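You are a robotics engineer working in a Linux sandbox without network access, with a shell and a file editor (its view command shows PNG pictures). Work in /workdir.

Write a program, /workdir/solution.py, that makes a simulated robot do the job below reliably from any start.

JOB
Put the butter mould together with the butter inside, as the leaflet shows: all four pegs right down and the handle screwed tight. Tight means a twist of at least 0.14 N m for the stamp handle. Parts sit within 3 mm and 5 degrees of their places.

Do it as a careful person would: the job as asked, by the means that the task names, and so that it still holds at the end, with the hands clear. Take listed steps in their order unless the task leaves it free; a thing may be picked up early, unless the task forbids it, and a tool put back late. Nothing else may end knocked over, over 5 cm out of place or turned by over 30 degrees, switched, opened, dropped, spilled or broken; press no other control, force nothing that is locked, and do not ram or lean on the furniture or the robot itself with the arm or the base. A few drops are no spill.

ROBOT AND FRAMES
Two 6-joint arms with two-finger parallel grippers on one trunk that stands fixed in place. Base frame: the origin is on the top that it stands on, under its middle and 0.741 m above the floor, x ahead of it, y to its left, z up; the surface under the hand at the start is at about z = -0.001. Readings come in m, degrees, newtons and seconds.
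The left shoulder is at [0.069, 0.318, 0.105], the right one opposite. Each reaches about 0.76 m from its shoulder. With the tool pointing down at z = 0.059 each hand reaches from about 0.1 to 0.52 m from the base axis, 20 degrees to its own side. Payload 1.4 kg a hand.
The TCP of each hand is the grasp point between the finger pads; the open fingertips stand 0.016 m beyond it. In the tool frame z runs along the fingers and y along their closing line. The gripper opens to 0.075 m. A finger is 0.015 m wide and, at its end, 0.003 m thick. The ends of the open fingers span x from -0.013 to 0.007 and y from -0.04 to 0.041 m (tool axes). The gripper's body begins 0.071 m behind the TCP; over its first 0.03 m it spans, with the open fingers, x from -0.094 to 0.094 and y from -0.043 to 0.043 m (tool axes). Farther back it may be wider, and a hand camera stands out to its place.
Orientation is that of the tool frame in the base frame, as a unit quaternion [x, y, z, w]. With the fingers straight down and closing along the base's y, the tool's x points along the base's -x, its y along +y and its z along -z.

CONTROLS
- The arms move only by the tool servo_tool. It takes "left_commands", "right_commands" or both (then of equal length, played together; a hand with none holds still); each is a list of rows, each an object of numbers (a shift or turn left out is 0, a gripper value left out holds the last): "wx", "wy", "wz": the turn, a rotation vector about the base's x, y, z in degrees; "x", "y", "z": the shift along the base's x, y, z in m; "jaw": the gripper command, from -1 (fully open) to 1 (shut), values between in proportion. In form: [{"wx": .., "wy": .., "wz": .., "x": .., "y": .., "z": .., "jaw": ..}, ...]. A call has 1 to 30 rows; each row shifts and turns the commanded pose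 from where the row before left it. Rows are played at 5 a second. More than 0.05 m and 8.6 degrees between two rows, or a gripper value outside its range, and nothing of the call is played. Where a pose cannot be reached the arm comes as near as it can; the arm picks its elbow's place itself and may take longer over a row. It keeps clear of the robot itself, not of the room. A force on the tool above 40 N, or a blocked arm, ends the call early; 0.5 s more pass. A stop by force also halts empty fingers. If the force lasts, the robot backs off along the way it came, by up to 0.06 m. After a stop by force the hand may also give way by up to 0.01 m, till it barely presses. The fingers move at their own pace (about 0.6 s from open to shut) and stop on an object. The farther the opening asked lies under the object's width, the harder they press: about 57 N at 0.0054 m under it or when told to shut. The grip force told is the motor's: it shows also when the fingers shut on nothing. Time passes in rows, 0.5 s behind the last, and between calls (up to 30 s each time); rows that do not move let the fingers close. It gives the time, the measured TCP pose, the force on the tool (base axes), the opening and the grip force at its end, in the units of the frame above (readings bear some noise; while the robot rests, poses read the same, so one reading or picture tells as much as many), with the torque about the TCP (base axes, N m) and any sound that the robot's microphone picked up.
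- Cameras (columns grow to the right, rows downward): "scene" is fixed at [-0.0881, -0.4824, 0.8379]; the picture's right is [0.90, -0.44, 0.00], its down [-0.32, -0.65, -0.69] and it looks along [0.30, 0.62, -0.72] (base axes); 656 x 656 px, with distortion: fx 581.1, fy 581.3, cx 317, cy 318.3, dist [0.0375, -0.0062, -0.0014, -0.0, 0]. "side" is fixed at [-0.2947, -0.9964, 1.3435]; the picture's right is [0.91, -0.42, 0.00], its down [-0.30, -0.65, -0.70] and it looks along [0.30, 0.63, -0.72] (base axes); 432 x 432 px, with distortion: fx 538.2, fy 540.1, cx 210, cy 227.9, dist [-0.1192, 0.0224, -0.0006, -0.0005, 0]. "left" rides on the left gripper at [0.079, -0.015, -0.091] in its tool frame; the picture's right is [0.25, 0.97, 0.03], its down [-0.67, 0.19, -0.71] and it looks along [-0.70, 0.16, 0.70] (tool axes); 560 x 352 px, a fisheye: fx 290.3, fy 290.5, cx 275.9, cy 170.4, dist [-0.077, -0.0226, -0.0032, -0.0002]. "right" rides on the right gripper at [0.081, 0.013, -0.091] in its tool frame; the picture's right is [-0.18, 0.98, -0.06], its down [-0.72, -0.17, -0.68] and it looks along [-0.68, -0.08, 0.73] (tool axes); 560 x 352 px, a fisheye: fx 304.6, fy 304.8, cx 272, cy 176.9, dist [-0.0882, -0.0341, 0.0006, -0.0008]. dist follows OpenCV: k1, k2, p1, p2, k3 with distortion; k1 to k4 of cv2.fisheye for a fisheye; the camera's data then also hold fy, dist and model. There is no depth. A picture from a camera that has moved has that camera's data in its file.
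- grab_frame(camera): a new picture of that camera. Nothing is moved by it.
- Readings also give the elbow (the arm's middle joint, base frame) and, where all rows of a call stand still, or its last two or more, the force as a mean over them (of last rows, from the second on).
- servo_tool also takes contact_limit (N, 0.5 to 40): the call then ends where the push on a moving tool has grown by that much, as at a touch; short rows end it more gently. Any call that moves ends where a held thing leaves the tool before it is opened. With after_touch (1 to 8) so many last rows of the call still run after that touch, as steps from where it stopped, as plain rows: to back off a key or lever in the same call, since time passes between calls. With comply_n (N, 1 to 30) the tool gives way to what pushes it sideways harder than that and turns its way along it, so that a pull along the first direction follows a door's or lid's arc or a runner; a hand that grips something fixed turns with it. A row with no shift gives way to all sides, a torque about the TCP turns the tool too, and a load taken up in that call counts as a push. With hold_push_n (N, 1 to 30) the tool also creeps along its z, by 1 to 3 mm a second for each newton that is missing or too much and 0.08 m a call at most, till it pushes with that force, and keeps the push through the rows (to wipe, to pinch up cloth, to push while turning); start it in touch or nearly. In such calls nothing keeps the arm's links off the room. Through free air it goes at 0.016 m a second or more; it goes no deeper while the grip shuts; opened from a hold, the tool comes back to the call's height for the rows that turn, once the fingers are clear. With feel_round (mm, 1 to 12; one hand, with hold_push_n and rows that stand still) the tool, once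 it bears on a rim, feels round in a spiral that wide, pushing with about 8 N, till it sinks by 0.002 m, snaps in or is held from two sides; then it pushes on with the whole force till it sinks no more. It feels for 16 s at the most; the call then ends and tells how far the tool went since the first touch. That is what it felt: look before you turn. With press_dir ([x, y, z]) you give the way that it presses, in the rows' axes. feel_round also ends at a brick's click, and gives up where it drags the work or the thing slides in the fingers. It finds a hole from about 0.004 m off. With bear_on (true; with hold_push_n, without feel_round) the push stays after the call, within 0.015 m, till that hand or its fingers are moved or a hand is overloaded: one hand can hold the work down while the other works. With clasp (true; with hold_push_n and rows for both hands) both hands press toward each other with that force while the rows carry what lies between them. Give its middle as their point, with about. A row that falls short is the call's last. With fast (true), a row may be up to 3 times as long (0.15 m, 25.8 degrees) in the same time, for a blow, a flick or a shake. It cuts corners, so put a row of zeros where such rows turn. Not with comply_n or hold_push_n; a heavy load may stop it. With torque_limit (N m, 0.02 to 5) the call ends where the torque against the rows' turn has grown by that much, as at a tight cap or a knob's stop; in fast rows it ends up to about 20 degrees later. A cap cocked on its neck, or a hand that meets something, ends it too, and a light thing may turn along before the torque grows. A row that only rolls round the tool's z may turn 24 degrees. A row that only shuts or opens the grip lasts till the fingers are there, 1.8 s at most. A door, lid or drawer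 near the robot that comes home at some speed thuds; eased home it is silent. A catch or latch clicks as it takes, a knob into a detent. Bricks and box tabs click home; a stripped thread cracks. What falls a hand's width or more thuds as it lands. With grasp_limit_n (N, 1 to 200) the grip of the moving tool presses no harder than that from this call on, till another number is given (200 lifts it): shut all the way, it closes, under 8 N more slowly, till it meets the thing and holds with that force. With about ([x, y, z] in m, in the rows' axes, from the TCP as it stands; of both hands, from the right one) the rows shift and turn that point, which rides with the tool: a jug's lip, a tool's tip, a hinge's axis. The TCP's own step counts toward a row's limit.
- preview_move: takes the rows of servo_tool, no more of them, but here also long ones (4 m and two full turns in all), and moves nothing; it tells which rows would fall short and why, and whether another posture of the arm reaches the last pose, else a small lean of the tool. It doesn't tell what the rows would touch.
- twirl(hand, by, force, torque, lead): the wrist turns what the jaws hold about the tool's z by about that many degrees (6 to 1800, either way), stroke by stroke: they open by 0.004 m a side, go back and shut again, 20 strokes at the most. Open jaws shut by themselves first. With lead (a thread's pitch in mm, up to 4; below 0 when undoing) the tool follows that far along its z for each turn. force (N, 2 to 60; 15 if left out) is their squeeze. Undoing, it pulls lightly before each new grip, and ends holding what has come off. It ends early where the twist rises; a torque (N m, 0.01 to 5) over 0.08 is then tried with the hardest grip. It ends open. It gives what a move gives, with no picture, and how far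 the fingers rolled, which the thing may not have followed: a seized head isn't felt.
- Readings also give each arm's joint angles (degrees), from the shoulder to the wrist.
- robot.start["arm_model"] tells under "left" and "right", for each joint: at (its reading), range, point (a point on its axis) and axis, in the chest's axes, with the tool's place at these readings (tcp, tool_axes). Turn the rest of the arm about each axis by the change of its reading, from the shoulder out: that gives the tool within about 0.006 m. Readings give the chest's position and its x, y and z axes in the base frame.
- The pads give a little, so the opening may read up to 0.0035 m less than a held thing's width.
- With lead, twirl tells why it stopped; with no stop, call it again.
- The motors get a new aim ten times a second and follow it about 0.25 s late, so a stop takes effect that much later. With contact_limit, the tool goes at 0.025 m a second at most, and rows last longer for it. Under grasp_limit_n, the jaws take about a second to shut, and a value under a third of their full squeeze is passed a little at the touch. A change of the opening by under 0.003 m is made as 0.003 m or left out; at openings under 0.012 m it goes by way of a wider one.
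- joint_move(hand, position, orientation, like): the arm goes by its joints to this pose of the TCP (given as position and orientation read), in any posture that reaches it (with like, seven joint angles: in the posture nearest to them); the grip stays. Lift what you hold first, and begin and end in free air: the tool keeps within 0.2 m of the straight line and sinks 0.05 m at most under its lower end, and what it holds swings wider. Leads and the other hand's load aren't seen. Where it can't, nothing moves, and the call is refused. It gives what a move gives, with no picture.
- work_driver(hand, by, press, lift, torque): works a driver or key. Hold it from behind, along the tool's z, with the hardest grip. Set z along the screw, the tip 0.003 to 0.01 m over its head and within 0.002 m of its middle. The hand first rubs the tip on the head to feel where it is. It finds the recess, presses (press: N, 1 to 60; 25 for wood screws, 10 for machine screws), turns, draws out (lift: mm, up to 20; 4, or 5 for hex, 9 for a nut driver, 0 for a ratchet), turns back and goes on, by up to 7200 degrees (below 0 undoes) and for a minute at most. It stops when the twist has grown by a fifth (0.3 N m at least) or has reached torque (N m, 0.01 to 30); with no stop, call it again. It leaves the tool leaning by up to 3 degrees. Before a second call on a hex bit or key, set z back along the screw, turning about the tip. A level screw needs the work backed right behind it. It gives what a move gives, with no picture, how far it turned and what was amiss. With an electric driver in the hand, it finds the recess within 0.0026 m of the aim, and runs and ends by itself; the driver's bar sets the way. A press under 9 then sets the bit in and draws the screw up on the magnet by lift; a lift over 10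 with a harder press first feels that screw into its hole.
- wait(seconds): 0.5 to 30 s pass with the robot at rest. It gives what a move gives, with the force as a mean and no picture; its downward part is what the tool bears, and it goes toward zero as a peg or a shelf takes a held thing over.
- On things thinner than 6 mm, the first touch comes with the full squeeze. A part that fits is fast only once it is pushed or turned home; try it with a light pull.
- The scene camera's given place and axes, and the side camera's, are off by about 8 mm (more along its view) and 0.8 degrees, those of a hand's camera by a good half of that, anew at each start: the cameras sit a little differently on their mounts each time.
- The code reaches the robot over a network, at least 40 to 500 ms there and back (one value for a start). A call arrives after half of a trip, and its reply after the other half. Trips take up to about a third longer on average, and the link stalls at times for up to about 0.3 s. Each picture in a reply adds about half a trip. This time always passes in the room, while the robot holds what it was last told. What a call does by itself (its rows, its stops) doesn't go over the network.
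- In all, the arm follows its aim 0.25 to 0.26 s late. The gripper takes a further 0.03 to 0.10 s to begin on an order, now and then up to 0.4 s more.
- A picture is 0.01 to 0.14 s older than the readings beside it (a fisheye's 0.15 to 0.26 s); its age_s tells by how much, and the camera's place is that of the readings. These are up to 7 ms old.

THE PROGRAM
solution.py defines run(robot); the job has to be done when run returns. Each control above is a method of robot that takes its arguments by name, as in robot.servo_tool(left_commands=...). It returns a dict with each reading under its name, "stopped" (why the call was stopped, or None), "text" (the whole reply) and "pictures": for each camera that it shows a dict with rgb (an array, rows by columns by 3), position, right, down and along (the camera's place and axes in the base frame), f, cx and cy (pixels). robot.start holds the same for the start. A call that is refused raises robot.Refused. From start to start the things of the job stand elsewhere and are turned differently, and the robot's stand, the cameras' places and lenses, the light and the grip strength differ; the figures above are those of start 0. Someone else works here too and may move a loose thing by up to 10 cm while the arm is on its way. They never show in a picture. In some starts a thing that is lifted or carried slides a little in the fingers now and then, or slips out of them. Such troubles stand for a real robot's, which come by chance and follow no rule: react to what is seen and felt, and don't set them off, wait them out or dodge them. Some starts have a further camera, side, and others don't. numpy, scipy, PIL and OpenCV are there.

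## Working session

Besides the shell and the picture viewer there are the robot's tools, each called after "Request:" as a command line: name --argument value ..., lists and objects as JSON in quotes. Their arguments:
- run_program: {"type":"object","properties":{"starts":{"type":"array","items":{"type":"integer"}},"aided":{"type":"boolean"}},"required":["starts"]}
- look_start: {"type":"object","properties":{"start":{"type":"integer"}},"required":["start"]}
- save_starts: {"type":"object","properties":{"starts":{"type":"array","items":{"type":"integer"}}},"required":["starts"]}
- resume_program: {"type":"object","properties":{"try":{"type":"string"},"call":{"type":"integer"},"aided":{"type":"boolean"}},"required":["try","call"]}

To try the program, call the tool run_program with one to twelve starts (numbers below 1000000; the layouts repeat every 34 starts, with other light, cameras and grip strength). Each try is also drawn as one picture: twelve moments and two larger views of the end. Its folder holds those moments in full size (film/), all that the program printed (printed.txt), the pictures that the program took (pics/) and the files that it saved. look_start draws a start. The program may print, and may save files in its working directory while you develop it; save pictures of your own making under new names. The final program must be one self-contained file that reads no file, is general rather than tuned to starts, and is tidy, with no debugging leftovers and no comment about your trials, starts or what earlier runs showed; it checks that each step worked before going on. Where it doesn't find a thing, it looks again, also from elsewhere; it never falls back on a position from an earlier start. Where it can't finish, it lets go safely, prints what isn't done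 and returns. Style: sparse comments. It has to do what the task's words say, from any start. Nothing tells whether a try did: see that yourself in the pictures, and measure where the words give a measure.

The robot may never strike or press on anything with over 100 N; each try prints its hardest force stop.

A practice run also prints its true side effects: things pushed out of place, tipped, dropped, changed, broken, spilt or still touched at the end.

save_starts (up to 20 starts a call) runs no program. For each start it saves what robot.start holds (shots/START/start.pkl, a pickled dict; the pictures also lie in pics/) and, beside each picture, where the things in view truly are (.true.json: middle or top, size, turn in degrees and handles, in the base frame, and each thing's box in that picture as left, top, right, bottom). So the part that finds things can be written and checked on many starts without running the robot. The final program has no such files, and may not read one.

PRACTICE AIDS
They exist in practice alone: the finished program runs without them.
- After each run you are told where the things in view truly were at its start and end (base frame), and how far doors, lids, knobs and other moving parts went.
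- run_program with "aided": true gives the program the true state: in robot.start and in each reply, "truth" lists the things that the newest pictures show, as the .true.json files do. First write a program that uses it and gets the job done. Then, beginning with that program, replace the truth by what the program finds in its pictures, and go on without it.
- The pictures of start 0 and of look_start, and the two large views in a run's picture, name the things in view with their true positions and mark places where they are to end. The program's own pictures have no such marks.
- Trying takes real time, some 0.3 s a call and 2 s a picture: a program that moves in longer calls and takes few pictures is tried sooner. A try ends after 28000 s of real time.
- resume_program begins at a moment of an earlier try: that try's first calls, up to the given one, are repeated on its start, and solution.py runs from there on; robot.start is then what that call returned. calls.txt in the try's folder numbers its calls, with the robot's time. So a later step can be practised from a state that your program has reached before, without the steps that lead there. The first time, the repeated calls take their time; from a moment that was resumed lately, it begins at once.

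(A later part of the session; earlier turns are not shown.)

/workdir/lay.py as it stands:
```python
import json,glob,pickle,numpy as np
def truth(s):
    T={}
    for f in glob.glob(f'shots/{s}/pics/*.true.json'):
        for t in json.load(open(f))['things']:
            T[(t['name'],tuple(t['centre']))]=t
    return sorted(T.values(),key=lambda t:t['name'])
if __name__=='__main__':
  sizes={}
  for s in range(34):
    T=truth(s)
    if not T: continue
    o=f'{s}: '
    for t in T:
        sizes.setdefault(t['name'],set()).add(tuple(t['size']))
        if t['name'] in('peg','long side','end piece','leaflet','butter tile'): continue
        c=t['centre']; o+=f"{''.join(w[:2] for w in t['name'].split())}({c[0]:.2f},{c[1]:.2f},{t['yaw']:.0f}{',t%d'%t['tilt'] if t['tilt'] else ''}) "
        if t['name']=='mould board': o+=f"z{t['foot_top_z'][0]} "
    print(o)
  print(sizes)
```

```bash
cd /workdir && cat src/i_survey.py src/k_plan.py
```

```text
# ---------------------------------------------------------------- looking round

TABLE = np.array([(x, y) for x in range(50, 810, 150) for y in range(-750, 760, 150)])
HAUNTS = np.array([(x, y, 15) for x in range(60, 620, 180) for y in range(-630, 640, 180)])
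YAWS = {"leaflet": range(0, 360, 12), "board": range(0, 180, 10), "rack": range(0, 360, 10), "jar": [0],
        "peg holder": range(0, 180, 10), "handle": range(0, 360, 20), "peg": range(0, 360, 15)}
FIXED, RAW, TUNED = (5, 0.5), (8, 3), (1.5, 0.4)  # how far off a camera's pose may be
WIDE, NARROW = (18, 10, 5, 3), (8, 4, 3)
IN_HAND = np.array([1.2, 0.4, 0.8, 0.7, 2, 0.7])

# The poses in which a part rests on a level face.
RESTS = {
    "long side": [pose(), pose(Z * 7) @ turn(X * 90) @ pose(-Z * 32)],
    "end piece": [pose(), pose(Z * 6) @ turn(X * 90) @ pose(-Z * 32)],
    "peg": [pose(Z * 7) @ turn(Y * 90) @ pose(-Z * 34)],
    "butter": [pose()],
    "stamp": [pose()],
    "handle": [pose(Z * 16.2) @ turn(Y * 85) @ pose(-Z * 25), pose()],
}


def assemblage(kind):
    """A thing as it rests on the table, with what it holds."""
    root = Thing(kind, pose())
    if kind == "rack":
        return [root] + [Thing(plate, pose((0, y, 10)), root, (4, 0.6, 0.3, 2, 0.3, 0.7)) for plate, y, _ in SLOTS]
    if kind == "peg holder":
        return [root] + [Thing("peg", pose((x, 0, 6)), root, (0.7, 0.7, 0.3, 1.2, 1.2, 0)) for x in (-69, -23, 23, 69)]
    return [root]


def around(point):
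    return point[:2] + np.array(list(itertools.product((-65, 65), repeat=2)))


def leeway(root, shift, yaw):
    """A loose part may lie askew on something; the trays stand level."""
    return level(shift, yaw, min(shift, 3) * (root.kind in RESTS))


class Lookout(Scene):
    def __init__(self, robot):
        super().__init__(robot)
        self.tuned = []
        self.board = None

    def doubt(self, view):
        return FIXED if not view.arm else TUNED if view.arm in self.tuned else RAW

    def make_way(self, arm):
        self.park(self.arms[arm is self.arms[0]])

    def sweep(self):
        """Pictures of the whole table, from high above it and from the fixed cameras."""
        views = []
        for arm in self.arms:
            arm.follow([TUCKED + arm.q * (1, 0, 0, 0, 0, 1)])
        for arm in self.arms:
            self.make_way(arm)
            for swing, width in ((-65, 75), (-25, 8), (15, 75), (55, 30)):
                arm.open(width)
                self.travel(arm, TUCKED + arm.outward * np.array([swing, 0, 0, 0, 30, -90]))
                views.append(self.view(arm.hand))
            arm.open()
            self.park(arm)
        return views + [self.view(camera) for camera in self.robot.start["pictures"] if camera not in HANDS]

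    def fit_mount(self, arm, views):
        """Corrects the hand camera's place by where it sees the fingers."""
        def tools(mount, reaches):
            for view in views:
                nodes = gripper(Node(None, inv(mount), spread=(4, 0.2)), view.width, traced=True)
                fit(view.picture, nodes, reaches)
                yield nodes[2].support + nodes[3].support, nodes[0]

        best = max(tools(arm.mount, (30, 20, 10, 5, 3)), key=lambda item: item[0])[1].T
        shifts = [offset(best, tool.T) for _, tool in tools(inv(best), (5, 3, 3))]
        arm.mount = inv(best @ twist(np.median(shifts, 0)))

    def glimpse(self, point, near=260):
        """A new view of a point, in a list that is empty if no hand can get one."""
        for arm in sorted(self.tuned or self.arms, key=lambda a: (not a.held, norm(FOOT[a.hand] - point))):
            self.make_way(arm)
            if not arm.held and arm.width < 70:
                arm.open()
            for q in sorted(self.viewpoints(arm, point, near, 12), key=lambda q: abs(norm(q - arm.q) - 40)):
                if self.route(arm, q, 40) is not None:
                    self.travel(arm, q, 40)
                    return [self.view(arm.hand)]
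        return []

    def find(self, views, family, spots, least, yaws=None, heights=(0,)):
        """Moves the family to where the views show it best. Tells whether they do."""
        root, others = family[0], [t for t in self.things if t not in family]
        before, leads = root.T, []
        for view, rest, height in itertools.product(views, RESTS.get(root.kind, [before]), heights):
            root.T = pose(Z * height) @ rest
            found = proposals(view, family, others, spots, yaws or YAWS.get(root.kind, range(0, 180, 12)))
            leads += [(score, move @ root.T, view) for score, move in found[:3]]
        root.T, best = before, None
        spreads = {**dict.fromkeys(family), root: leeway(root, 15, 8)}
        top = (0, 0)  #DEV
        for score, T, view in sorted(leads, key=lambda lead: -lead[0])[:12]:
            match = Match(view, others + family, spreads, self.doubt(view), (14, 8, 5, 3), {root: T})
            top = max(top, (score, match.support(*family)), key=sum)  #DEV
            if score + match.support(*family) > least:
                least, best = score + match.support(*family), match
        if best:
            best.accept()
        log("find", root.kind, bool(best), "%.2f+%.2f" % top, root.centre(), best and best.view.arm and best.view.arm.hand, error(root))  #DEV
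        return best is not None

    def confirm(self, family, **options):
        """Tells whether a closer view shows the family at the same place."""
        root = family[0]
        for _ in range(2):
            before = root.centre()
            views = self.glimpse(before, 190 + root.shape.radius)
            if self.find(views, family, [before[:2]], 1.2, **options) and norm(root.centre() - before) < 35:
                return True
        return False

    def hunt(self, family, points, **options):
        """Looks at one point after the other until the family is found."""
        return any(self.find(self.glimpse(point, 250 + family[0].shape.radius), family, around(point), 1.2, **options)
                   and self.confirm(family, **options) for point in points)

    def seek(self, root):
        """Finds a thing again that was moved or has fallen."""
        last = root.centre() * (1, 1, 0) + Z * 20
        points = [last] * 3 + sorted(HAUNTS, key=lambda point: norm(point - last))
        options = dict(heights=(0, 20)) if root.kind in RESTS else dict(yaws=range(-40, 41, 8))
        if not self.hunt(self.family(root), points, **options):
            raise Trouble(f"the {root.kind} is not to be found")

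    def discover(self, views, kind):
        family = assemblage(kind)
        if not (self.find(views, family, TABLE, 1.15) and self.confirm(family) or self.hunt(family, sorted(HAUNTS, key=norm) * 2)):
            raise Trouble(f"the {kind} is not to be found")
        self.things += family
        return family[0]

    def tune(self, arm):
        """Learns the arm's errors from views of the board."""
        board, known = self.board, self.board.T
        self.make_way(arm)
        postures = self.viewpoints(arm, board.centre(), 235, 300)
        sightings, used = [], []
        for _ in range(min(24, len(postures))):
            apart = norm((postures[:, None] - (used or [np.median(postures, 0)])) / (1, 1, 1, 1, 1, 2.5)).min(1)
            used.append(postures[apart.argmax() if used else apart.argmin()])
            path = self.route(arm, used[-1], 50)
            if path is None or not arm.follow(path):
                continue
            view = self.view(arm.hand)
            match = Match(view, self.things, {board: None}, (12, 4), (40, 25, 12, 6, 3, 3)[min(len(sightings), 2):])
            if match.support(board) < 0.65:
                before = board.centre()
                if not self.find([view], [board], around(before), 1.35, range(-40, 41, 8)):
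                    continue
                if norm(board.centre() - before) > 15:
                    sightings = []
                match = Match(view, self.things, {board: None}, (12, 4), (6, 3))
            scatter = match.slack.scatter + np.diag([0.4] * 3 + [0.15] * 3) ** 2
            sightings.append((view.read, view.way, inv(board.T) @ match.tool(), np.linalg.inv(np.linalg.cholesky(scatter))))
            placed, misfit = arm.calibrate(sightings, board.T, 25)
            log("tune", arm.hand, len(sightings), "sup %.2f misfit %.1f" % (match.support(board), misfit), placed[:3, 3], arm.errors[0])  #DEV
            if misfit > 6:
                sightings = sightings[-1:]
                placed, _ = arm.calibrate(sightings, board.T, 25)
            board.T = placed
            if len(sightings) == 8:
                if self.tuned and norm(offset(known, placed)) < 14:
                    board.T, _ = arm.calibrate(sightings, known, 0.5)
                self.tuned.append(arm)
                return

    def survey(self):
        views = self.sweep()
        for arm in self.arms:
            self.fit_mount(arm, [view for view in views if view.arm is arm])
        for kind in ("leaflet", "jar", "tile"):
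            family = assemblage(kind)
            self.things += family * self.find(views, family, TABLE, 1.25)
        self.board = self.discover(views, "board")
        for arm in sorted(self.arms, key=lambda a: norm(FOOT[a.hand] - self.board.centre())):
            self.tune(arm)
        if not self.tuned:
            raise Trouble("no hand sees the board well enough")
        for thing in self.things[:-1]:
            self.find(views, [thing], [thing.centre()[:2]], 1.25)
        for kind in ("rack", "peg holder", "butter", "stamp", "handle"):
            self.discover(views, kind)

    def look(self, arm, root, wide=False, loose=()):
        """Updates a thing, what stands on it and what the hand holds from a new picture."""
        view, family, held = self.view(arm.hand), self.family(root), arm.held
        spreads = {t: t.spread for t in family + self.family(held)}
        if root:
            spreads[root] = leeway(root, 6, 3) if wide else leeway(root, 1.5, 0.6)
        spreads.update(loose)
        match = Match(view, self.things, spreads, TUNED, WIDE if wide else NARROW)
        log("look", "%.2f" % match.support(*family), "slack", offset(pose(), match.slack.T), *["| %s %.2f/%d c%.2f %s" % (t.kind, match.support(t), match.nodes[t].count, match.colour(t), offset(t.T, match.pose(t))) for t in spreads if t is root or t is held or t in loose])  #DEV
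        if root and match.support(*family) < 0.5:
            raise Lost(root)
        match.accept()
        arm.slack = view.slack
        if held and match.support(held) < 0.6:
            self.follow_slide(view, held, match.support(held))
        return match

    def follow_slide(self, view, part, support):
        """Looks for the held part at other places in the fingers."""
        slides = [pose(PAD + (x, 0, z), rot(Y * tilt)) @ pose(-PAD) @ part.T
                  for x, z, tilt in itertools.product((0, -5, 5), (0, 6), (0, -12, 12))]
        best = max((Match(view, self.things, {part: IN_HAND * (3, 1, 4, 1, 3, 1)}, None, (12, 6, 3), {part: T})
                    for T in slides), key=lambda match: match.support(part))
        log("slide? %.2f -> %.2f" % (support, best.support(part)), offset(part.T, best.pose(part)))  #DEV
        if best.support(part) > max(support + 0.2, 0.55):
            part.rest(part.parent, best.pose(part), 1.5 * IN_HAND)


# ---------------------------------------------------------------- choosing a hand and a grasp

ASKEW = 100  # the cost of a grasp that is only good for moving a part to a better place


class Handling:
    """How a kind of part is taken. Grasps are tool poses in the part's frame; turns leave the part as it is."""

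    def __init__(self, width, points, tilts, step, weight, draw, best_tilt=0, symmetry=None, skews=(0,)):
        self.width, self.weight, self.draw = width, weight, draw
        self.turns = np.array([turn(Z * a) for a in range(0, 360, symmetry or step)])
        options = list(itertools.product(range(0, 360, step), points, skews, tilts))
        self.grasps = np.array([turn(Z * a) @ pose(point, rot(X * skew) @ rot(Y * tilt) @ DOWN) @ pose(-PAD)
                                for a, point, skew, tilt in options])
        rank, skew, tilt = np.array([(points.index(point), skew, tilt) for _, point, skew, tilt in options]).T
        end_on = np.exp(-((tilt + 42) / 16) ** 2) * (len(self.turns) > 2)  # the camera looks along a round part
        self.costs = 0.5 * rank + ASKEW * (skew != 0) + abs(skew) / 3 + (3 * (tilt - best_tilt) / tilts[0]) ** 2 + 8 * end_on


HANDLING = {
    "long side": Handling(14, [(-18, 0, 44), (5, 0, 44), (30, 0, 44)], range(-60, 41, 10), 180, 0.8, 16),
    "end piece": Handling(12, [(-8, 0, 47), (-16, 0, 50), (4, 0, 48)], range(-60, 31, 10), 180, 0.55, 16),
    "peg": Handling(14, [(0, 0, 60)], range(-60, 41, 10), 30, 0.05, 34, -8),
    "butter": Handling(52, [(0, 0, 35)], range(-50, 31, 10), 180, 2.2, 10, skews=(0, -10, 10, -20, 20)),
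    "stamp": Handling(12, [(0, 0, 26.5)], range(-50, 31, 10), 30, 0.6, 10, symmetry=180),
    "handle": Handling(34, [(0, 0, 36)], range(-135, 136, 5), 30, 0.2, 10, skews=(0, -25, 25, -45, 45)),
}

# For each kind: how far out it meets the rim, how well it is aimed, how it may lie once seated, and how it has to.
FITS = {
    "long side": (11.5, (0.9, 0.5, 1.2, 1.5, 1, 0.4), (3, 0.7, 0.1, 0.3, 0.1, 0.6), (6, 2.5, 2, 3, 2, 2.5)),
    "end piece": (34, (1.5, 0.8, 0.5, 0.6, 1.5, 0.7), (3, 0.8, 0.1, 0.1, 0.3, 1.5), (2.5, 2.5, 2, 2, 3, 3)),
    "peg": (30, (0.5, 0.5, 1, 1.2, 1.2, 10), (0.5, 0.5, 0.2, 1, 1, 0), (2.5, 2.5, 2, 5, 5, 180)),
    "butter": (54, (0.8, 0.8, 1.5, 2, 2, 0.8), (1.5, 1.5, 0.2, 0.2, 0.2, 1.5), (6, 6, 4, 6, 5, 6)),
    "stamp": (10, (0.5, 0.6, 1.2, 1.5, 1.2, 0.5), (1.5, 1.5, 0.2, 0.3, 0.3, 2), (3.5, 3.5, 2.5, 4, 3, 4.5)),
    "handle": (5.5, (0.5, 0.5, 1, 1.5, 1.5, 10), (0.5, 0.5, 0.5, 1, 1, 0), (2.5, 2.5, 3, 6, 6, 180)),
    "table": (0, (4, 4, 2, 2, 2, 6), None, None),
}


class Seat:
    """A place for a kind of part on a base, or on the table. The part comes from the side that way points to."""

    def __init__(self, kind, base, T, way=Z, part=None):
        self.kind, self.base, self.T, self.way, self.part = kind, base, T, way, part
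        self.rim, self.aim, self.spread, self.allowed = FITS[kind if base else "table"]
        self.root, self.via, self.filled = base and base.root(), self, False
        self.fall = 40 if base and kind == "butter" else 0  # the fingers do not fit in beside the butter

    def frame(self):
        return self.base.world() if self.base else pose()

    def tool(self, shift, lean=0 * Z):
        return self.frame() @ pose(self.T[:3, 3] + shift, rot(lean) @ self.T[:3, :3]) @ inv(self.part.T)

    def miss(self):
        T = inv(self.frame()) @ self.part.world()
        return np.r_[T[:3, 3] - self.T[:3, 3], rotvec(T[:3, :3] @ self.T[:3, :3].T)]

    def out(self):
        return self.miss()[:3] @ self.way

    def entered(self):
        aside = self.miss() - np.r_[self.way * self.out(), 0, 0, 0]
        return -8 < self.out() < max(self.rim - 3, 4) and norm(aside[:3]) < 7 and norm(aside[3:5]) < 12


class Planner(Lookout):
    def strains(self, arm, part, tools, shifts, opening):
        """The cost of each tool pose, moved through these shifts; infinite where it cannot be done."""
        cost = np.zeros(len(tools))
        postures = [arm.solve(pose(shift) @ tools) for shift in shifts]
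        for q in postures:
            spare = np.minimum(q - LOW, HIGH - q) / (6, 6, 6, 3, 10, 6)
            cost += np.where(spare.min(1) > 0.15, ((2 - spare).clip(0) ** 2).sum(1) / 2 + (q[:, 4] / 45) ** 2, np.inf)
        for q, margin in zip(postures + [None], (0, 0, 10)):
            able = np.isfinite(cost)
            if able.any():
                q = q[able] if not margin else arm.reach(pose(Z * 60) @ tools[able])
                room = self.clearance(arm, q, opening, [part], parked=True) - margin
                cost[able] += np.where(room > 0, (1 - room / 6).clip(0) ** 2 * 4, np.inf)
        return cost / len(shifts)

    def grasps(self, arm, part, at):
        """The different grasps by which an arm can take a part from a pose, and their costs."""
        how = HANDLING[part.kind]
        tools = at @ how.grasps
        usable = (abs(tools[:, 2, 1]) < 0.35) & (tools[:, 2, 2] < -0.3)
        cost = np.full(len(tools), np.inf)
        if usable.any():
            cost[usable] = self.strains(arm, part, tools[usable], [0 * Z, how.draw * Z], how.width + 8)
        alike = (cost + how.costs).reshape(len(how.turns), -1)
        best = (alike.argmin(0) * alike.shape[1] + np.arange(alike.shape[1]))[np.isfinite(alike.min(0))]
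        return how.grasps[best], alike.ravel()[best]

    def carry(self, arm, part, grasps, costs, seat):
        """The cheapest way for one arm to bring a part to a seat: cost, grasp, the part's turn."""
        how, frame = HANDLING[part.kind], seat.frame()
        if not len(grasps):
            return np.inf, None, None
        tools = (frame @ seat.T @ how.turns[:, None] @ grasps).reshape(-1, 4, 4)
        shifts = np.outer((seat.fall, seat.rim + 4), frame[:3, :3] @ seat.way)
        cost = self.strains(arm, part, tools, shifts, how.width + 6).reshape(len(how.turns), -1) + costs
        turned, grasp = np.unravel_index(cost.argmin(), cost.shape)
        return cost.min() + norm(FOOT[arm.hand] - tools[0, :3, 3]) / 300, grasps[grasp], how.turns[turned]

    def direct(self, part, at, seat):
        """The cheapest way for either arm to bring a part from a pose to a seat: cost, grasp, arm."""
        options = [(*self.carry(arm, part, *self.grasps(arm, part, at), seat)[:2], arm) for arm in self.tuned]
        cost, grasp, arm = min(options, key=lambda option: option[0])
        return cost if cost < ASKEW else np.inf, grasp, arm

    def free_spots(self, part, count=8):
        spots = np.mgrid[140:500:30, -330:331:30, 0:1].reshape(3, -1).T.astype(float)
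        room = self.distance(spots + Z * 10, [part], table=False) - part.shape.radius
        room = np.min([room] + [norm((spots - foot)[:, :2]) - 150 for foot in FOOT.values()], 0)
        merit = np.where(room > 8, np.minimum(room, 60) - norm(spots - (300, 0, 0)) / 8, -np.inf)
        for _ in range(count):
            if np.isfinite(merit.max()):
                yield spots[merit.argmax()]
                merit[norm(spots - spots[merit.argmax()]) < 85] = -np.inf

    def stopover(self, part, holds, seat):
        """The best place on the table for changing the grasp, given each arm's grasps: cost, grasp, arm, place."""
        best = np.inf, None, None, None
        turns = HANDLING[part.kind].turns
        for spot, rest in itertools.product(self.free_spots(part), RESTS[part.kind]):
            for yaw in range(0, 360 // len(turns) if rest[2, 2] > 0.9 else 360, 30):
                place = Seat(part.kind, None, flat(*spot, yaw) @ rest, part=part)
                cost, grasp, arm = min(((*self.carry(arm, part, *hold, place)[:2], arm) for arm, hold in holds.items()),
                                       key=lambda option: option[0])
                if cost < best[0]:
                    cost += min(1.5 * self.direct(part, place.T, seat)[0], 60 + norm(spot - (300, 0, 0)) / 10)
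                if cost < best[0]:
                    best = cost, grasp, arm, place
        return best
```

```bash
cd /workdir && cat src/d_kin.py src/b_shapes.py src/h_search.py
```

```text
# ---------------------------------------------------------------- the arms' kinematics
# Joints, alike for both arms: swing, shoulder, elbow, wrist pitch, wrist lean, roll. At zero the tool points down.

DOWN = np.diag([-1.0, 1.0, -1.0])
FOOT = {"left": np.array([60.0, 300, 105]), "right": np.array([60.0, -300, 105])}
AXES = np.array([Z, Y, Y, Y, X, Z])
LINKS = np.array([[20, 0, 0], [0, 0, 264], [245, 0, 60], [0, 0, -74], [0, 0, 0], [-44, 0, -166.3]])
MASSES = np.array([0, 1.3, 1.0, 0.45, 0.35, 0.8])
LOW = np.array([-140, -80, -69, -176, -86, -116.0])
HIGH = np.array([140, 116, 83, -3.5, 86, 116.0])


def spin(axis, degrees):
    K = np.cross(np.eye(3), axis)
    a = np.asarray(degrees)[..., None, None] * RAD
    return np.eye(3) + np.sin(a) * K + (1 - np.cos(a)) * (K @ K)


def skeleton(hand, q):
    """The poses of the links' far ends, for any array of joint angles."""
    R, p = np.eye(3), FOOT[hand]
    links = np.zeros(q.shape + (4, 4))
    for i in range(6):
        R = R @ spin(AXES[i], q[..., i])
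        p = p + R @ LINKS[i]
        links[..., i, :3, :3], links[..., i, :3, 3], links[..., i, 3, 3] = R, p, 1
    return links


def forward(hand, q):
    return skeleton(hand, q)[..., 5, :, :] @ pose(R=DOWN)


def joint_lines(hand, q):
    """Each joint's place and axis, and the middle of the link that it carries."""
    links = skeleton(hand, q)
    spans, axes = [np.einsum("...ij,...j->...i", links[..., :3, :3], v) for v in (LINKS, AXES)]
    return links[..., :3, 3] - spans, axes, links[..., :3, 3] - spans / 2


def weight_torques(hand, q):
    places, axes, middles = joint_lines(hand, q)
    beyond = np.triu(np.tile(MASSES, (6, 1)))
    moment = beyond @ middles - beyond.sum(1)[:, None] * places
    return (np.cross(moment, -9.81e-3 * Z) * axes).sum(-1)


def inverse(hand, T):
    R = T[..., :3, :3] @ DOWN
    wrist = T[..., :3, 3] - R @ LINKS[5] - FOOT[hand]
    swing = np.arctan2(wrist[..., 1], wrist[..., 0])
    R = spin(Z, -swing / RAD) @ R
    pitch = np.arctan2(R[..., 0, 2], R[..., 2, 2])
    lean = -np.arcsin(R[..., 1, 2].clip(-1, 1))
    roll = np.arctan2(R[..., 1, 0], R[..., 1, 1])
    out = norm(wrist[..., :2]) - LINKS[3, 2] * np.sin(pitch) - LINKS[0, 0]
    up = wrist[..., 2] - LINKS[3, 2] * np.cos(pitch)
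    a, b, c = norm(LINKS[1]), norm(LINKS[2]), np.hypot(out, up)
    shoulder = np.arctan2(out, up) - np.arccos(np.clip((a * a + c * c - b * b) / (2 * a * c), -1, 1))
    elbow = np.arccos(np.clip((c * c - a * a - b * b) / (2 * a * b), -1, 1)) - np.arctan2(LINKS[2, 0], LINKS[2, 2])
    return np.stack([swing, shoulder, elbow, pitch - shoulder - elbow, lean, roll], -1) / RAD


# ---------------------------------------------------------------- the things' shapes

def finger(side):
    def section(z, back, inner, outer):
        return [(x, side * y, z) for x in (5.7, back) for y in (inner, outer)]

    kink = section(-11.1, -29.7, 0.92, 7.62)
    return Shape([Solid(section(15.15, 5.5, -0.6, 2.7) + section(12.95, -7.5, -0.47, 3.11) + kink),
                  Solid(kink + section(-48.5, -64.4, 3.1, 23.2) + section(-64, -78.7, 4.0, 23.2))])


def tenon(side):
    return Solid([(side * x, y, z) for x, cut in ((55, 0), (84.3, 0), (89, 2.3))
                  for y in (cut - 6.9, 6.9 - cut) for z in (20.2 + cut, 43.9 - cut)], "pale")


def pat(x, y, z, r):
    corner = unit(np.array([v for v in itertools.product((0, 1.0), repeat=3) if max(v)])) * r + (x - r, y - r, z - r)
    return Solid(np.vstack([corner * s + Z * z for s in itertools.product(SIGNS, repeat=3)]), "pale")


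def page(x, up, wide, high):
    """Corners of a rectangle on the leaflet."""
    return apply(pose((0, -96, 3), rot(X * 62.1)), [(x + a * wide, up + b * high, 0) for a in SIGNS for b in SIGNS])


SIGNS = (-1, 1)
FINGERS = {side: finger(side) for side in SIGNS}
PAD = np.array([-3.0, 0, 6])
PALM = Shape([box((-94, 8), 66, (-110, -61))])
SLOTS = (("end piece", -78, 6), ("end piece", -26, 6), ("long side", 26, 7), ("long side", 78, 7))
SHAPES = {
    "board": Shape([box(129.6, 74.6, (4.8, 20), "pale"), box(54.7, 28.4, (20, 30), "pale")]
                   + [box(50, (s * 45, s * 53.8), (20, 31.5), "pale") for s in SIGNS]),
    "rack": Shape([box(60, 99.5, (1, 9.8), "dark")]
                  + [box(49.7, (y + s * (t + 0.2), y + s * (t + 8)), (9.8, 21.5), "dark")
                     for _, y, t in SLOTS for s in SIGNS]),
    "peg holder": Shape([box(90, 25, (1, 35.7), "pale")]),
    "long side": Shape([box(55, 6.9, (0.2, 63.8), "pale"), tenon(1), tenon(-1)],
                       [ring(3.5, 43.9, s * 75.6) for s in SIGNS]),
    "end piece": Shape([box(62, 6, z, "red") for z in ((0.2, 19.3), (45, 64))]
                       + [box(x, 6, (19.3, 45), "red") for x in (28.7, (44.3, 62), (-62, -44.3))]),
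    "peg": Shape([lathe([(6.9, 30), (6.9, 64.9), (4.9, 68)], "dark"), lathe([(1.9, 0), (3.3, 5), (3.3, 30)], "dark")]),
    "butter": Shape([pat(51.9, 26, 22, 5.5)]),
    "stamp": Shape([box(53.5, 27.8, (0.5, 14.7), "red"), lathe([(5.9, 14.7), (5.9, 27.3), (4.5, 31.8)], "pale")]),
    "handle": Shape([lathe([(13.9, 0), (13.8, 3), (10.9, 17.6)], "pale"),
                     lathe([(10.9, 17.6), (16.3, 27.7), (17.1, 37.3), (15.1, 46), (9, 50.4)], "pale")]),
    "tile": Shape([box(70, 42, (1, 8), "white")]),
    "leaflet": Shape([Solid(np.vstack([page(0, 151.5, 210, 151.5) + Y * y for y in (0, 3)]), "paper")]),
    "jar": Shape([lathe([(55.5, 0), (55.5, 121)], "paper"), lathe([(57, 121), (57, 137)], "brown")]),
}
PRINTS = [page(*picture) for picture in ((-152, 220, 32, 16), (-52, 222, 28, 22), (48, 218, 32, 20), (-150, 122, 34, 22),
                                         (-52, 132, 28, 22), (45, 112, 32, 14), (-100, 50, 38, 26), (101, 48, 58, 34))]


# ---------------------------------------------------------------- finding things by colour and outline

# Mean and spread of (log red/green, log green/blue, log green), and how far each follows the table's tint.
PAINTS = {
    "table": ((-0.26, 0.18, 4.65), (0.06, 0.05, 0.4), 1.0),
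    "pale": ((0.05, 0.31, 5.0), (0.07, 0.11, 0.4), 0.5),
    "red": ((0.34, 0.41, 4.2), (0.11, 0.14, 0.5), 0.4),
    "dark": ((0.15, 0.25, 3.45), (0.1, 0.14, 0.5), 0.4),
    "white": ((-0.02, 0.06, 5.35), (0.05, 0.06, 0.25), 0.4),
    "black": ((-0.05, -0.02, 3.9), (0.07, 0.09, 0.6), 0.4),
}


def paint_shares(view):
    """For each pixel, how likely each paint is."""
    if view.paints is None:
        red, green, blue = np.log(view.picture.smooth + 12).transpose(2, 0, 1)
        tint = np.dstack([red - green, green - blue, green])
        grid = np.mgrid[0:720:12, -700:700:12, 0:1].reshape(3, 1, -1).T
        samples, inside = view.picture.sample(tint, apply(inv(view.eye()), grid))
        samples = samples[inside & (samples[..., 0] < -0.1) & (samples[..., 1] > -0.02) & (samples[..., 2] > 3.9)]
        cast = np.median(samples, 0) - PAINTS["table"][0] if len(samples) > 20 else np.zeros(3)
        odds = np.dstack([(1 + norm((tint - mean - follows * cast) / spread) ** 2 / 8) ** -5.5 / np.prod(spread)
                          for mean, spread, follows in PAINTS.values()])
        share = dict(zip(PAINTS, (odds / odds.sum(-1, keepdims=True)).transpose(2, 0, 1)))
        share["brown"] = share["pale"] + share["red"]
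        darker = (cv2.morphologyEx(blue, cv2.MORPH_CLOSE, np.ones((61, 61))) - blue - 0.1) * 4
        share["print"] = (share["brown"] + share["dark"]) * darker.clip(0, 1)
        share["paper"] = (share["white"] + share["pale"]) * (1 - darker.clip(0, 1))
        view.paints = {paint: values.astype(np.float16) for paint, values in share.items()}
    return view.paints


def fill(image, corners, value):
    cv2.fillConvexPoly(image, cv2.convexHull((corners * 8).clip(-3e4, 3e4).astype(np.int32)), value, shift=3)


def unexplained(view, things, paints):
    """The shares of some paints, less what these things and the arms account for."""
    picture, back = view.picture, inv(view.eye())
    masks = np.ones((len(paints),) + picture.rgb.shape[:2], np.uint8)
    for thing in things:
        for solid in thing.shape.solids:
            points = np.vstack([solid.points, solid.points[solid.ends].mean(1)])
            pixels, inside = picture.project(apply(back @ thing.world(), points))
            for mask, paint in zip(masks[1:], paints[1:]):
                if inside.any() and (paint == solid.paint or thing.kind == "leaflet"):
                    fill(mask, pixels, 0)
    for arm, q, width in view.postures:
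        if arm is not view.arm:
            centres, radii = arm.balls(q[None], width)
            for centre, radius in zip(apply(back, centres[0]), radii):
                pixel, inside = picture.project(centre)
                for mask in masks[1:] if inside else ():
                    cv2.circle(mask, pixel.astype(int).tolist(), int(picture.f * radius / norm(centre)), 0, -1)
    for node in gripper(Node(None, inv(view.mount())), view.width)[1:] if view.arm else ():
        for solid, mask in itertools.product(node.shape.solids, masks):
            fill(mask, picture.project(apply(node.seen(), solid.points))[0], 0)
    masks = cv2.erode(np.dstack(masks), np.ones((5, 5), np.uint8))
    return np.dstack([paint_shares(view)[paint] for paint in paints]).astype(np.float32) * masks


def proposals(view, family, others, spots, yaws, tile=150):
    """Slides the painted silhouette of a family over tiles of the table. Gives (score, move), the best first."""
    solids = [(apply(t.world(), s.points), s.paint) for t in family for s in t.shape.solids]
    points = np.vstack([p for p, _ in solids])
    middle = (points.min(0) + points.max(0)) / 2
    radius = norm(points - middle).max()
    centres = np.array([p.mean(0) for p, _ in solids])
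    prints = [(apply(family[0].T, corners), "print") for corners in PRINTS if family[0].kind == "leaflet"]
    paints = ["table"] + sorted({paint for _, paint in solids + prints})
    shares, eye, pitch = unexplained(view, others, paints), view.eye(), max(radius / 24, 2.5)
    found = []
    for spot in np.c_[spots, np.full(len(spots), middle[2])]:
        above = eye[:3, 3] - spot
        if above[2] < max(0.3 * norm(above), points[:, 2].max() - middle[2] + 25):
            continue
        half = int(min(radius * norm(above) / above[2], 1.6 * radius) / pitch) + 4
        span = np.arange(-half - int(tile / 2 / pitch) - 1, half + int(tile / 2 / pitch) + 2) * pitch
        plane = np.dstack([*np.meshgrid(span, span), np.zeros((len(span),) * 2)]) + spot
        patch, inside = view.picture.sample(shares, apply(inv(eye), plane))
        patch *= inside[..., None]
        if (patch[half:-half, half:-half, 1:].sum(-1) > 0.5).sum() < 12:
            continue
        for yaw in yaws:
            turned = turn(Z * yaw) @ pose(-middle)
            label = np.zeros((2 * half + 1,) * 2, np.uint8)
            order = np.argsort(2 * centres[:, 2] - norm(apply(turned, centres) - above))
            for p, paint in [solids[i] for i in order] + prints:
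                p = apply(turned, p)
                shadow = above[:2] + (p - above)[:, :2] * above[2] / (above[2] - p[:, 2:])
                fill(label, shadow / pitch + half, paints.index(paint))
            body = label > 0
            rim = (cv2.dilate(label, np.ones((7, 7), np.uint8)) > 0) & ~body
            body, rim = body / body.sum(), rim / (rim.sum() + 1)
            template = np.dstack([0.2 * rim - body] + [body * (0.3 + 0.7 * (label == k)) - rim for k in range(1, len(paints))])
            if prints:
                paper, printed = [(label == k) / ((label == k).sum() + 1) for k in (1, 2)]
                template = np.dstack([template[..., 0], 0.5 * paper - 0.3 * printed - 0.1 * rim, 0.8 * (printed - paper)])
            _, score, _, (u, v) = cv2.minMaxLoc(cv2.matchTemplate(patch, template.astype(np.float32), cv2.TM_CCORR))
            found.append((score, pose(spot + (span[u + half], span[v + half], 0)) @ turned))
    return sorted(found, key=lambda item: -item[0])
```

```bash
cd /workdir && cat src/z_dev.py dev.py
```

```text
# ================================================================ development only
import pickle, time, traceback
np.set_printoptions(precision=1, suppress=True, linewidth=200)
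D = type("D", (), dict(pics=[], matches=[], calls=0, clock=0, truth=None, moves=[], out=None, states={}, forces=[], scene=None))


def log(*a):
    D.out = D.out or open("dev.txt", "w")
    print(f"[{D.calls} {D.clock:.0f}s p{len(D.pics) - 1} m{len(D.matches) - 1}]", *a, file=D.out, flush=True)


class Spy:
    def __init__(s, robot):
        s.r, s.start, s.Refused = robot, robot.start, robot.Refused

    def __getattr__(s, name):
        def f(**k):
            r = getattr(s.r, name)(**k)
            D.calls += 1
            D.clock = r.get("clock", D.clock)
            if name == "grab_frame":
                D.truth = r.get("truth")
                d = dict(r["pictures"][k["camera"]], truth=D.truth, camera=k["camera"])
                r["pictures"][k["camera"]]["index"] = len(D.pics)
                D.pics.append(dict(d, rgb=cv2.imencode(".jpg", np.asarray(d["rgb"]), [1, 97, cv2.IMWRITE_JPEG_SAMPLING_FACTOR, cv2.IMWRITE_JPEG_SAMPLING_FACTOR_444])[1]))
            else:
                D.forces.append((D.calls, r.get("left_force"), r.get("right_force"), r.get("left_torque"), r.get("right_torque")))
                odd = [l for l in r["text"].splitlines() if not l.startswith(("clock", "left_", "right_", "chest", "left joints", "right joints"))]
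                if odd or r.get("stopped"):
                    log("SAYS", name, odd, r.get("stopped"))
            return r
        return f


_view, _match, _follow, _step = View.__init__, Match.__init__, Arm.follow, Arm.step


def view_init(s, data, arms, arm=None):
    _view(s, data, arms, arm)
    s.index = data.get("index")
    if s.index is not None:
        D.pics[s.index]["arms"] = [(a.read, a.way, a.width, a.q) for a in arms]


def match_init(s, view, things, spreads, doubt, reaches, guesses=()):
    things = list(things)
    _match(s, view, things, spreads, doubt, reaches, guesses)
    D.matches.append(dict(pic=view.index, mount=view.mount(), tool=view.slack @ view.unslacked(), width=getattr(view, "width", None), doubt=doubt, reaches=reaches, slack=s.slack.T,
                          things=[(t.kind, things.index(t.parent) if t.parent in things else -1 if t.parent is None else -2, s.nodes[t].parent.prior @ s.nodes[t].T, s.pose(t), t in spreads, spreads.get(t), s.nodes[t].support, s.nodes[t].count) for t in things]))


def follow(s, path, *a, **k):
    q = s.q
    ok = _follow(s, path, *a, **k)
    D.moves.append(("follow", s.hand, D.calls, q, np.array(path), s.q, s.angles(s.command), s.reply[s.hand + "_force"], a, k))
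    return ok


def step(s, change, *a, **k):
    q = s.q
    ok = _step(s, change, *a, **k)
    D.moves.append(("step", s.hand, D.calls, q, change, s.q, s.angles(s.command), s.reply[s.hand + "_force"], a, k))
    return ok


View.__init__, Match.__init__, Arm.follow, Arm.step = view_init, match_init, follow, step


def checkpoint(job, tag):
    idx = lambda p: -1 if p is None else job.things.index(p) if isinstance(p, Thing) else p.hand
    D.states[D.calls] = dict(arms=[{k: getattr(a, k) for k in ("errors", "slack", "way", "doubt", "load", "mount", "command", "grip_width")} for a in job.arms],
                             tuned=[a.hand for a in job.tuned], things=[(t.kind, t.T, idx(t.parent), {k: v for k, v in vars(t).items() if k not in ("kind", "T", "parent", "shape")}) for t in job.things])
    log("CHECKPOINT", tag)


def restore(job, S):
    for a, d in zip(job.arms, S["arms"]):
        vars(a).update(d)
        a.note(a.reply)
    job.tuned = [a for a in job.arms if a.hand in S["tuned"]]
    job.things = [Thing(k, T) for k, T, *_ in S["things"]]
    for t, (_, _, p, more) in zip(job.things, S["things"]):
        vars(t).update(more)
        t.parent = None if p == -1 else job.arms[HANDS.index(p)] if p in HANDS else job.things[p]
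        if p in HANDS:
            t.parent.held = t
    job.board = next(t for t in job.things if t.kind == "board")


def resumed(job, seat):
    if not RESUME:
        return False
    for t in job.things:
        if t.kind == seat.kind and t.parent is seat.base and np.allclose(t.expected, seat.T):
            seat.part, seat.filled = t, True
            return True
    seat.part = next((a.held for a in job.arms if a.held), None)


NAMES = {'board': 'mould board', 'rack': 'slotted holder', 'butter': 'butter block', 'stamp': 'butter stamp', 'handle': 'stamp handle', 'tile': 'butter tile', 'jar': 'stoneware jar'}


def error(thing, seat=None):
    """truth minus estimate; with a seat, in the board's frame"""
    def near(t):
        c = [(np.array(u["centre"]) * 1000, u) for u in D.truth or [] if u["name"] == NAMES.get(t.kind, t.kind)]
        return min(c, key=lambda p: norm(p[0] - t.centre())) if c else (None, None)
    D.z = next((u["foot_top_z"][0] * 1000 for u in D.truth or [] if u["name"] == "mould board"), getattr(D, "z", 0))
    p, u = near(thing)
    if p is None:
        return ""
    if seat and seat.base and near(seat.root)[0] is not None:
        b, v = near(seat.root)
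        yaw = v["yaw"] + 180 * round((heading(seat.root.T[:, 0]) - v["yaw"]) / 180)
        p = apply(inv(flat(*b[:2], D.z, yaw)), p)
        return "true %s t%d err %s" % (p, u["tilt"], p - apply(inv(seat.root.T), thing.centre()))
    return "err %s" % (p - Z * D.z - thing.centre())


def verdict(robot):
    T = robot.grab_frame(camera="scene").get("truth")
    if not T:
        return
    b = next(u for u in T if u["name"] == "mould board")
    B = flat(b["centre"][0] * 1000, b["centre"][1] * 1000, b["foot_top_z"][0] * 1000, b["yaw"])
    goal = {"long side": (0, 36.7, 52, 0), "end piece": (61, 0, 52, 90), "peg": (75.6, 36.7, 68, None), "butter block": (0, 0, 52, 0), "butter stamp": (0, 0, 90, 0), "stamp handle": (0, 0, 116, None)}
    out = []
    for u in T:
        if u["name"] in goal:
            g = goal[u["name"]]
            out.append("%s %.1f/%d" % (u["name"].split()[-1], norm(abs(apply(inv(B), np.array(u["centre"]) * 1000)) - g[:3]), max(u["tilt"], 0 if g[3] is None else abs((u["yaw"] - b["yaw"] - g[3] + 90) % 180 - 90))))
    log("VERDICT", ", ".join(out))


_run = run


def run(robot):
    t0 = time.process_time()
    try:
        robot = Spy(robot)
        if RESUME:
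            D.calls, S = pickle.loads(RESUME)
            Job.survey = lambda job: restore(job, S)
        (experiment or _run)(robot)
        verdict(robot)
    except Exception:
        log(traceback.format_exc())
        print("CRASH", traceback.format_exc()[-300:])
    finally:
        log("END cpu %.0f" % (time.process_time() - t0))
        pickle.dump(dict(pics=D.pics, matches=D.matches, moves=D.moves, states=D.states, forces=D.forces), open("log.pkl", "wb"))


RESUME = experiment = None
import pickle,sys,os,glob,json
exec(open('/workdir/src/a_geom.py').read())
from mont import mont
np.set_printoptions(precision=2,suppress=True,linewidth=170)
def rays(pic,uv):
    K=np.array([[pic.scale[0],0,pic.middle[0]],[0,pic.scale[1],pic.middle[1]],[0,0,1]])
    uv=np.asarray(uv,float).reshape(-1,1,2)
    p=(cv2.fisheye.undistortPoints(uv,K,pic.dist) if pic.fisheye else cv2.undistortPoints(uv,K,pic.dist))[:,0]
    return unit(np.c_[p,np.ones(len(p))])
def rectify(pic,T,xr,yr,res):
    "T: plane pose in camera"
    xs=np.arange(xr[0],xr[1],res);ys=np.arange(yr[1],yr[0],-res)
    G=np.stack([*np.meshgrid(xs,ys),np.zeros((len(ys),len(xs)))],-1)
    uv,ok=pic.project(apply(T,G))
    return cv2.remap(pic.rgb,uv.astype(np.float32),None,cv2.INTER_CUBIC)
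def ticks(im,xr,yr,res,step=5):
    im=im.copy()
    for x in range(int(np.ceil(xr[0]/step))*step,int(xr[1]),step):
        for y in range(int(np.ceil(yr[0]/step))*step,int(yr[1]),step):
            u,v=int(round((x-xr[0])/res)),int(round((yr[1]-y)/res))
            cv2.circle(im,(u,v),1,(0,255,255) if x%(2*step)==0 and y%(2*step)==0 else (0,90,255),-1)
            if x%(2*step)==0: cv2.putText(im,str(x),(u-8,10),0,.35,(255,255,255))
            if y%(2*step)==0: cv2.putText(im,str(y),(0,v+4),0,.35,(255,255,255))
    return im
def readT(r,h): return pose(np.array(r[h+'_position'])*1000,Rotation.from_quat(r[h+'_orientation']).as_matrix())
exec(open('/workdir/src/c_fit.py').read())
def draw(pic,nodes,scale=2,step=3):
    im=cv2.resize(pic.rgb,None,fx=scale,fy=scale,interpolation=cv2.INTER_CUBIC)
    for n in nodes:
        if n.shape:
            P,_,o,_=trace(pic,n,nodes,step)
            for (u,v),k in zip(pic.project(P)[0],o):
                cv2.circle(im,(int(((u+.5)*scale-.5)*16),int(((v+.5)*scale-.5)*16)),10,(0,0,255) if not n.traced else (255,0,255) if k else (0,255,255),-1,cv2.LINE_AA,4)
    return im
def load(run): return pickle.load(open(f'runs/{run}/log.pkl','rb'))[0]
def tpose(e,name,i=0):
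    t=[t for t in e['truth'] if t['name']==name][i]
    return flat(t['centre'][0]*1000,t['centre'][1]*1000,t['foot_top_z'][0]*1000,t['yaw'])
import scipy.sparse as sp, scipy.sparse.linalg as spl
_S=Shape.__init__
def _init(self,solids,marks=()):
    _S(self,solids,marks);self.allp=np.vstack([self.points,*marks])
Shape.__init__=_init
def pfit(scenes,build,par,sig,reaches=(5,3,3,3),verbose=True):
    """scenes: (picture,nodes); node.name selects the shape from build(par). Shared Node objects share poses. 'bias' px: shift of edges toward the dark side"""
    par0=dict(par);keys=[k for k in par if sig.get(k,3)>0]
    free=[]
    for _,ns in scenes:
        free+=[n for n in ns if n.spread is not None and not any(n is m for m in free)]
    col={id(n):len(keys)+1+6*i for i,n in enumerate(free)};N=len(keys)+1+6*len(free)
    for reach in reaches:
        S=build(par);dS={}
        for k in keys:
            S2=build({**par,k:par[k]+.01})
            for nm in S: dS.setdefault(nm,[]).append((S2[nm].allp-S[nm].allp)/.01)
        dS={k:np.array(v) for k,v in dS.items()}
        idx={nm:norm(S[nm].ends[:,:,None]-S[nm].allp).argmin(-1) for nm in S}
        Js=[];PL=[];W=[]
        for pic,ns in scenes:
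            for n in ns:
                if getattr(n,'name',None) in S: n.shape=S[n.name]
            for n in ns:
                if not(n.shape and n.traced): continue
                P,Nn,o,e=trace(pic,n,ns)
                if len(P)<2: continue
                pl,w=find_edges(pic,P,Nn,reach);pull=Nn*(pic.f/norm(P))[:,None]
                J=np.zeros((len(P),N),np.float32)
                v=pic.sample(pic.smooth,unit(P)[:,None]+np.array([-2,2.])[:,None]*Nn[:,None]/pic.f)[0].mean(-1)
                J[:,len(keys)]=(v[:,0]-v[:,1])/(v[:,0]+v[:,1]+10)
                for a in n.chain():
                    if a.spread is not None:
                        T=a.seen();c=col[id(a)];J[:,c:c+3]=pull@T[:3,:3];J[:,c+3:c+6]=np.cross(P-T[:3,3],pull)@T[:3,:3]*RAD
                if getattr(n,'name',None) in S and keys:
                    T=n.seen();Pl=apply(inv(T),P);a,b=n.shape.ends[e,0],n.shape.ends[e,1];t=(norm(Pl-a)/norm(b-a))[:,None]
                    ii=idx[n.name][e];D=dS[n.name][:,ii[:,0]]*(1-t)+dS[n.name][:,ii[:,1]]*t
                    J[:,:len(keys)]=np.einsum('kni,ni->nk',D,pull@T[:3,:3])
                Js.append(sp.csr_matrix(J));PL.append(pl);W.append(w*np.where(o,1,.6)[:,None])
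        J=sp.vstack(Js).astype(float);PL=np.vstack(PL);W=np.vstack(W)
        st=np.r_[[sig.get(k,3) for k in keys],sig.get('bias',1),np.concatenate([n.spread for n in free])]**-2.
        home=np.r_[[par0[k]-par[k] for k in keys],0,np.concatenate([offset(n.T,n.prior) for n in free])]
        d=np.zeros(N)
        for width in np.geomspace(reach/2,max(reach/6,.6),6):
            miss=PL-(J@d)[:,None];sh=W*np.exp(-.5*(miss/width)**2);sh/=sh.sum(1,keepdims=True)+.15
            tr=sh.sum(1)/(1+width**2);aim=(sh*PL).sum(1)/(sh.sum(1)+1e-9)
            H=(J.T@J.multiply(tr[:,None])).toarray()+np.diag(st);d=np.linalg.solve(H,J.T@(tr*aim)+st*home)
        for i,k in enumerate(keys): par[k]+=d[i]
        for n in free: n.T=n.T@twist(d[col[id(n)]:col[id(n)]+6])
        if verbose: print('reach',reach,'n',len(aim),'share %.2f rms %.2f bias %.2f'%(sh.sum(1).mean(),np.sqrt((tr*(aim-J@d)**2).sum()/tr.sum()),d[len(keys)]))
    err=np.sqrt(np.diag(np.linalg.inv(H)))
    if verbose: print(', '.join(f'{k}={par[k]:.2f}({err[i]:.2f})' for i,k in enumerate(keys)))
    return par
def named(name,*a,**k):
    n=Node(*a,**k);n.name=name;return n
exec(open('/workdir/src/b_shapes.py').read())
BOARD=SHAPES["board"]
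def gripper0(tool,w,traced=False):
    return [Node(tool,pose(),PALM,traced=False)]+[Node(tool,pose(Y*s*w/2),FINGERS[s],traced=traced,margin=0 if traced else 1.5) for s in(-1,1)]
def mount(L,h):
    E=[e for e in L if e['tag']=='jaw' and e['cam']==h]
    A=[inv(Picture(e['pic']).pose)@readT(e['r'],h) for e in L if e['cam']==h]
    T=A[0]@twist(np.median([offset(A[0],a) for a in A],0))
    t=Node(None,T,spread=(4,.25));sc=[(Picture(e['pic']),[t]+gripper0(t,e['r'][h+'_width']*1000,True)) for e in E]
    fit(*sc[-1],reaches=(30,20,10,5));pfit(sc,lambda p:{},{},{'bias':.01},verbose=False)
    return T,t.T
exec(open('/workdir/src/d_kin.py').read())
def canon(j,h):
    m=1 if h=='left' else -1
    return np.array([-m*j[0],j[1],j[3]-90,j[4]-90,m*(j[5]-90),m*j[6]])
NAMES={'mould board':'board','slotted holder':'rack','butter block':'butter','butter stamp':'stamp','stamp handle':'handle','butter tile':'tile','stoneware jar':'jar'}
def shot(s): return pickle.load(open(f'/workdir/shots/{s}/start.pkl','rb'))
from lay import truth
def true_things(tr):
    out=[]
    for t in tr:
        n=NAMES.get(t['name'],t['name'])
        if n not in SHAPES: continue
        T=flat(t['centre'][0]*1000,t['centre'][1]*1000,t['foot_top_z'][0]*1000,t['yaw'])
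        if n=='handle' and t['tilt']>45: T=flat(*np.array(t['centre'])*1000,t['yaw'])@turn(X*85)@pose(-Z*25.5)
        out.append((n,T,t['tilt']))
    return out
for f in ('e_arm','g_scene','h_search'): exec(open(f'/workdir/src/{f}.py').read())
class Fake:
    def __init__(s,start): s.start=start
class Run:
    def __init__(s,name):
        s.dir=glob.glob(f'/workdir/runs/{name}')[0];s.__dict__.update(pickle.load(open(s.dir+'/log.pkl','rb')))
    def pic(s,i):
        d=s.pics[i];return Picture(dict(d,rgb=cv2.imdecode(d['rgb'],1)))
    def nodes(s,k,after=True):
        m=s.matches[k];tool=Node(None,inv(m['mount']));w=Node(Node(tool,m['slack'] if after else pose()),inv(m['tool']));ns=[]
        for kind,p,T0,T1,tr,sp,su,ct in m['things']: ns.append(named(kind,None,T1 if after else T0,SHAPES[kind],traced=tr))
        for n,t in zip(ns,m['things']): n.parent=w if t[1]==-1 else tool if t[1]==-2 else ns[t[1]]
        return s.pic(m['pic']),ns+(gripper(tool,m['width']) if m['width'] is not None else [])
def log(*a): pass
def error(*a): return ""
for f in sorted(glob.glob('/workdir/src/[i-y]_*.py')): exec(open(f).read())
def replay_views(r,s,n=10):
    sc=Lookout(Fake(shot(s)));views=[]
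    for i in range(n):
        d=dict(r.pics[i],rgb=cv2.imdecode(r.pics[i]['rgb'],1))
        for a,(read,way,w,q) in zip(sc.arms,d['arms']): a.read,a.way,a.width=read,way,w;a.motors=a.angles(read)
        views.append(View(d,sc.arms,next((a for a in sc.arms if a.hand==d['camera']),None)))
    return sc,views
def sub(f,a,b):
    f=glob.glob(f'/workdir/src/{f}_*.py')[0];s=open(f).read();assert s.count(a)==1,(f,a,s.count(a));open(f,'w').write(s.replace(a,b))
```

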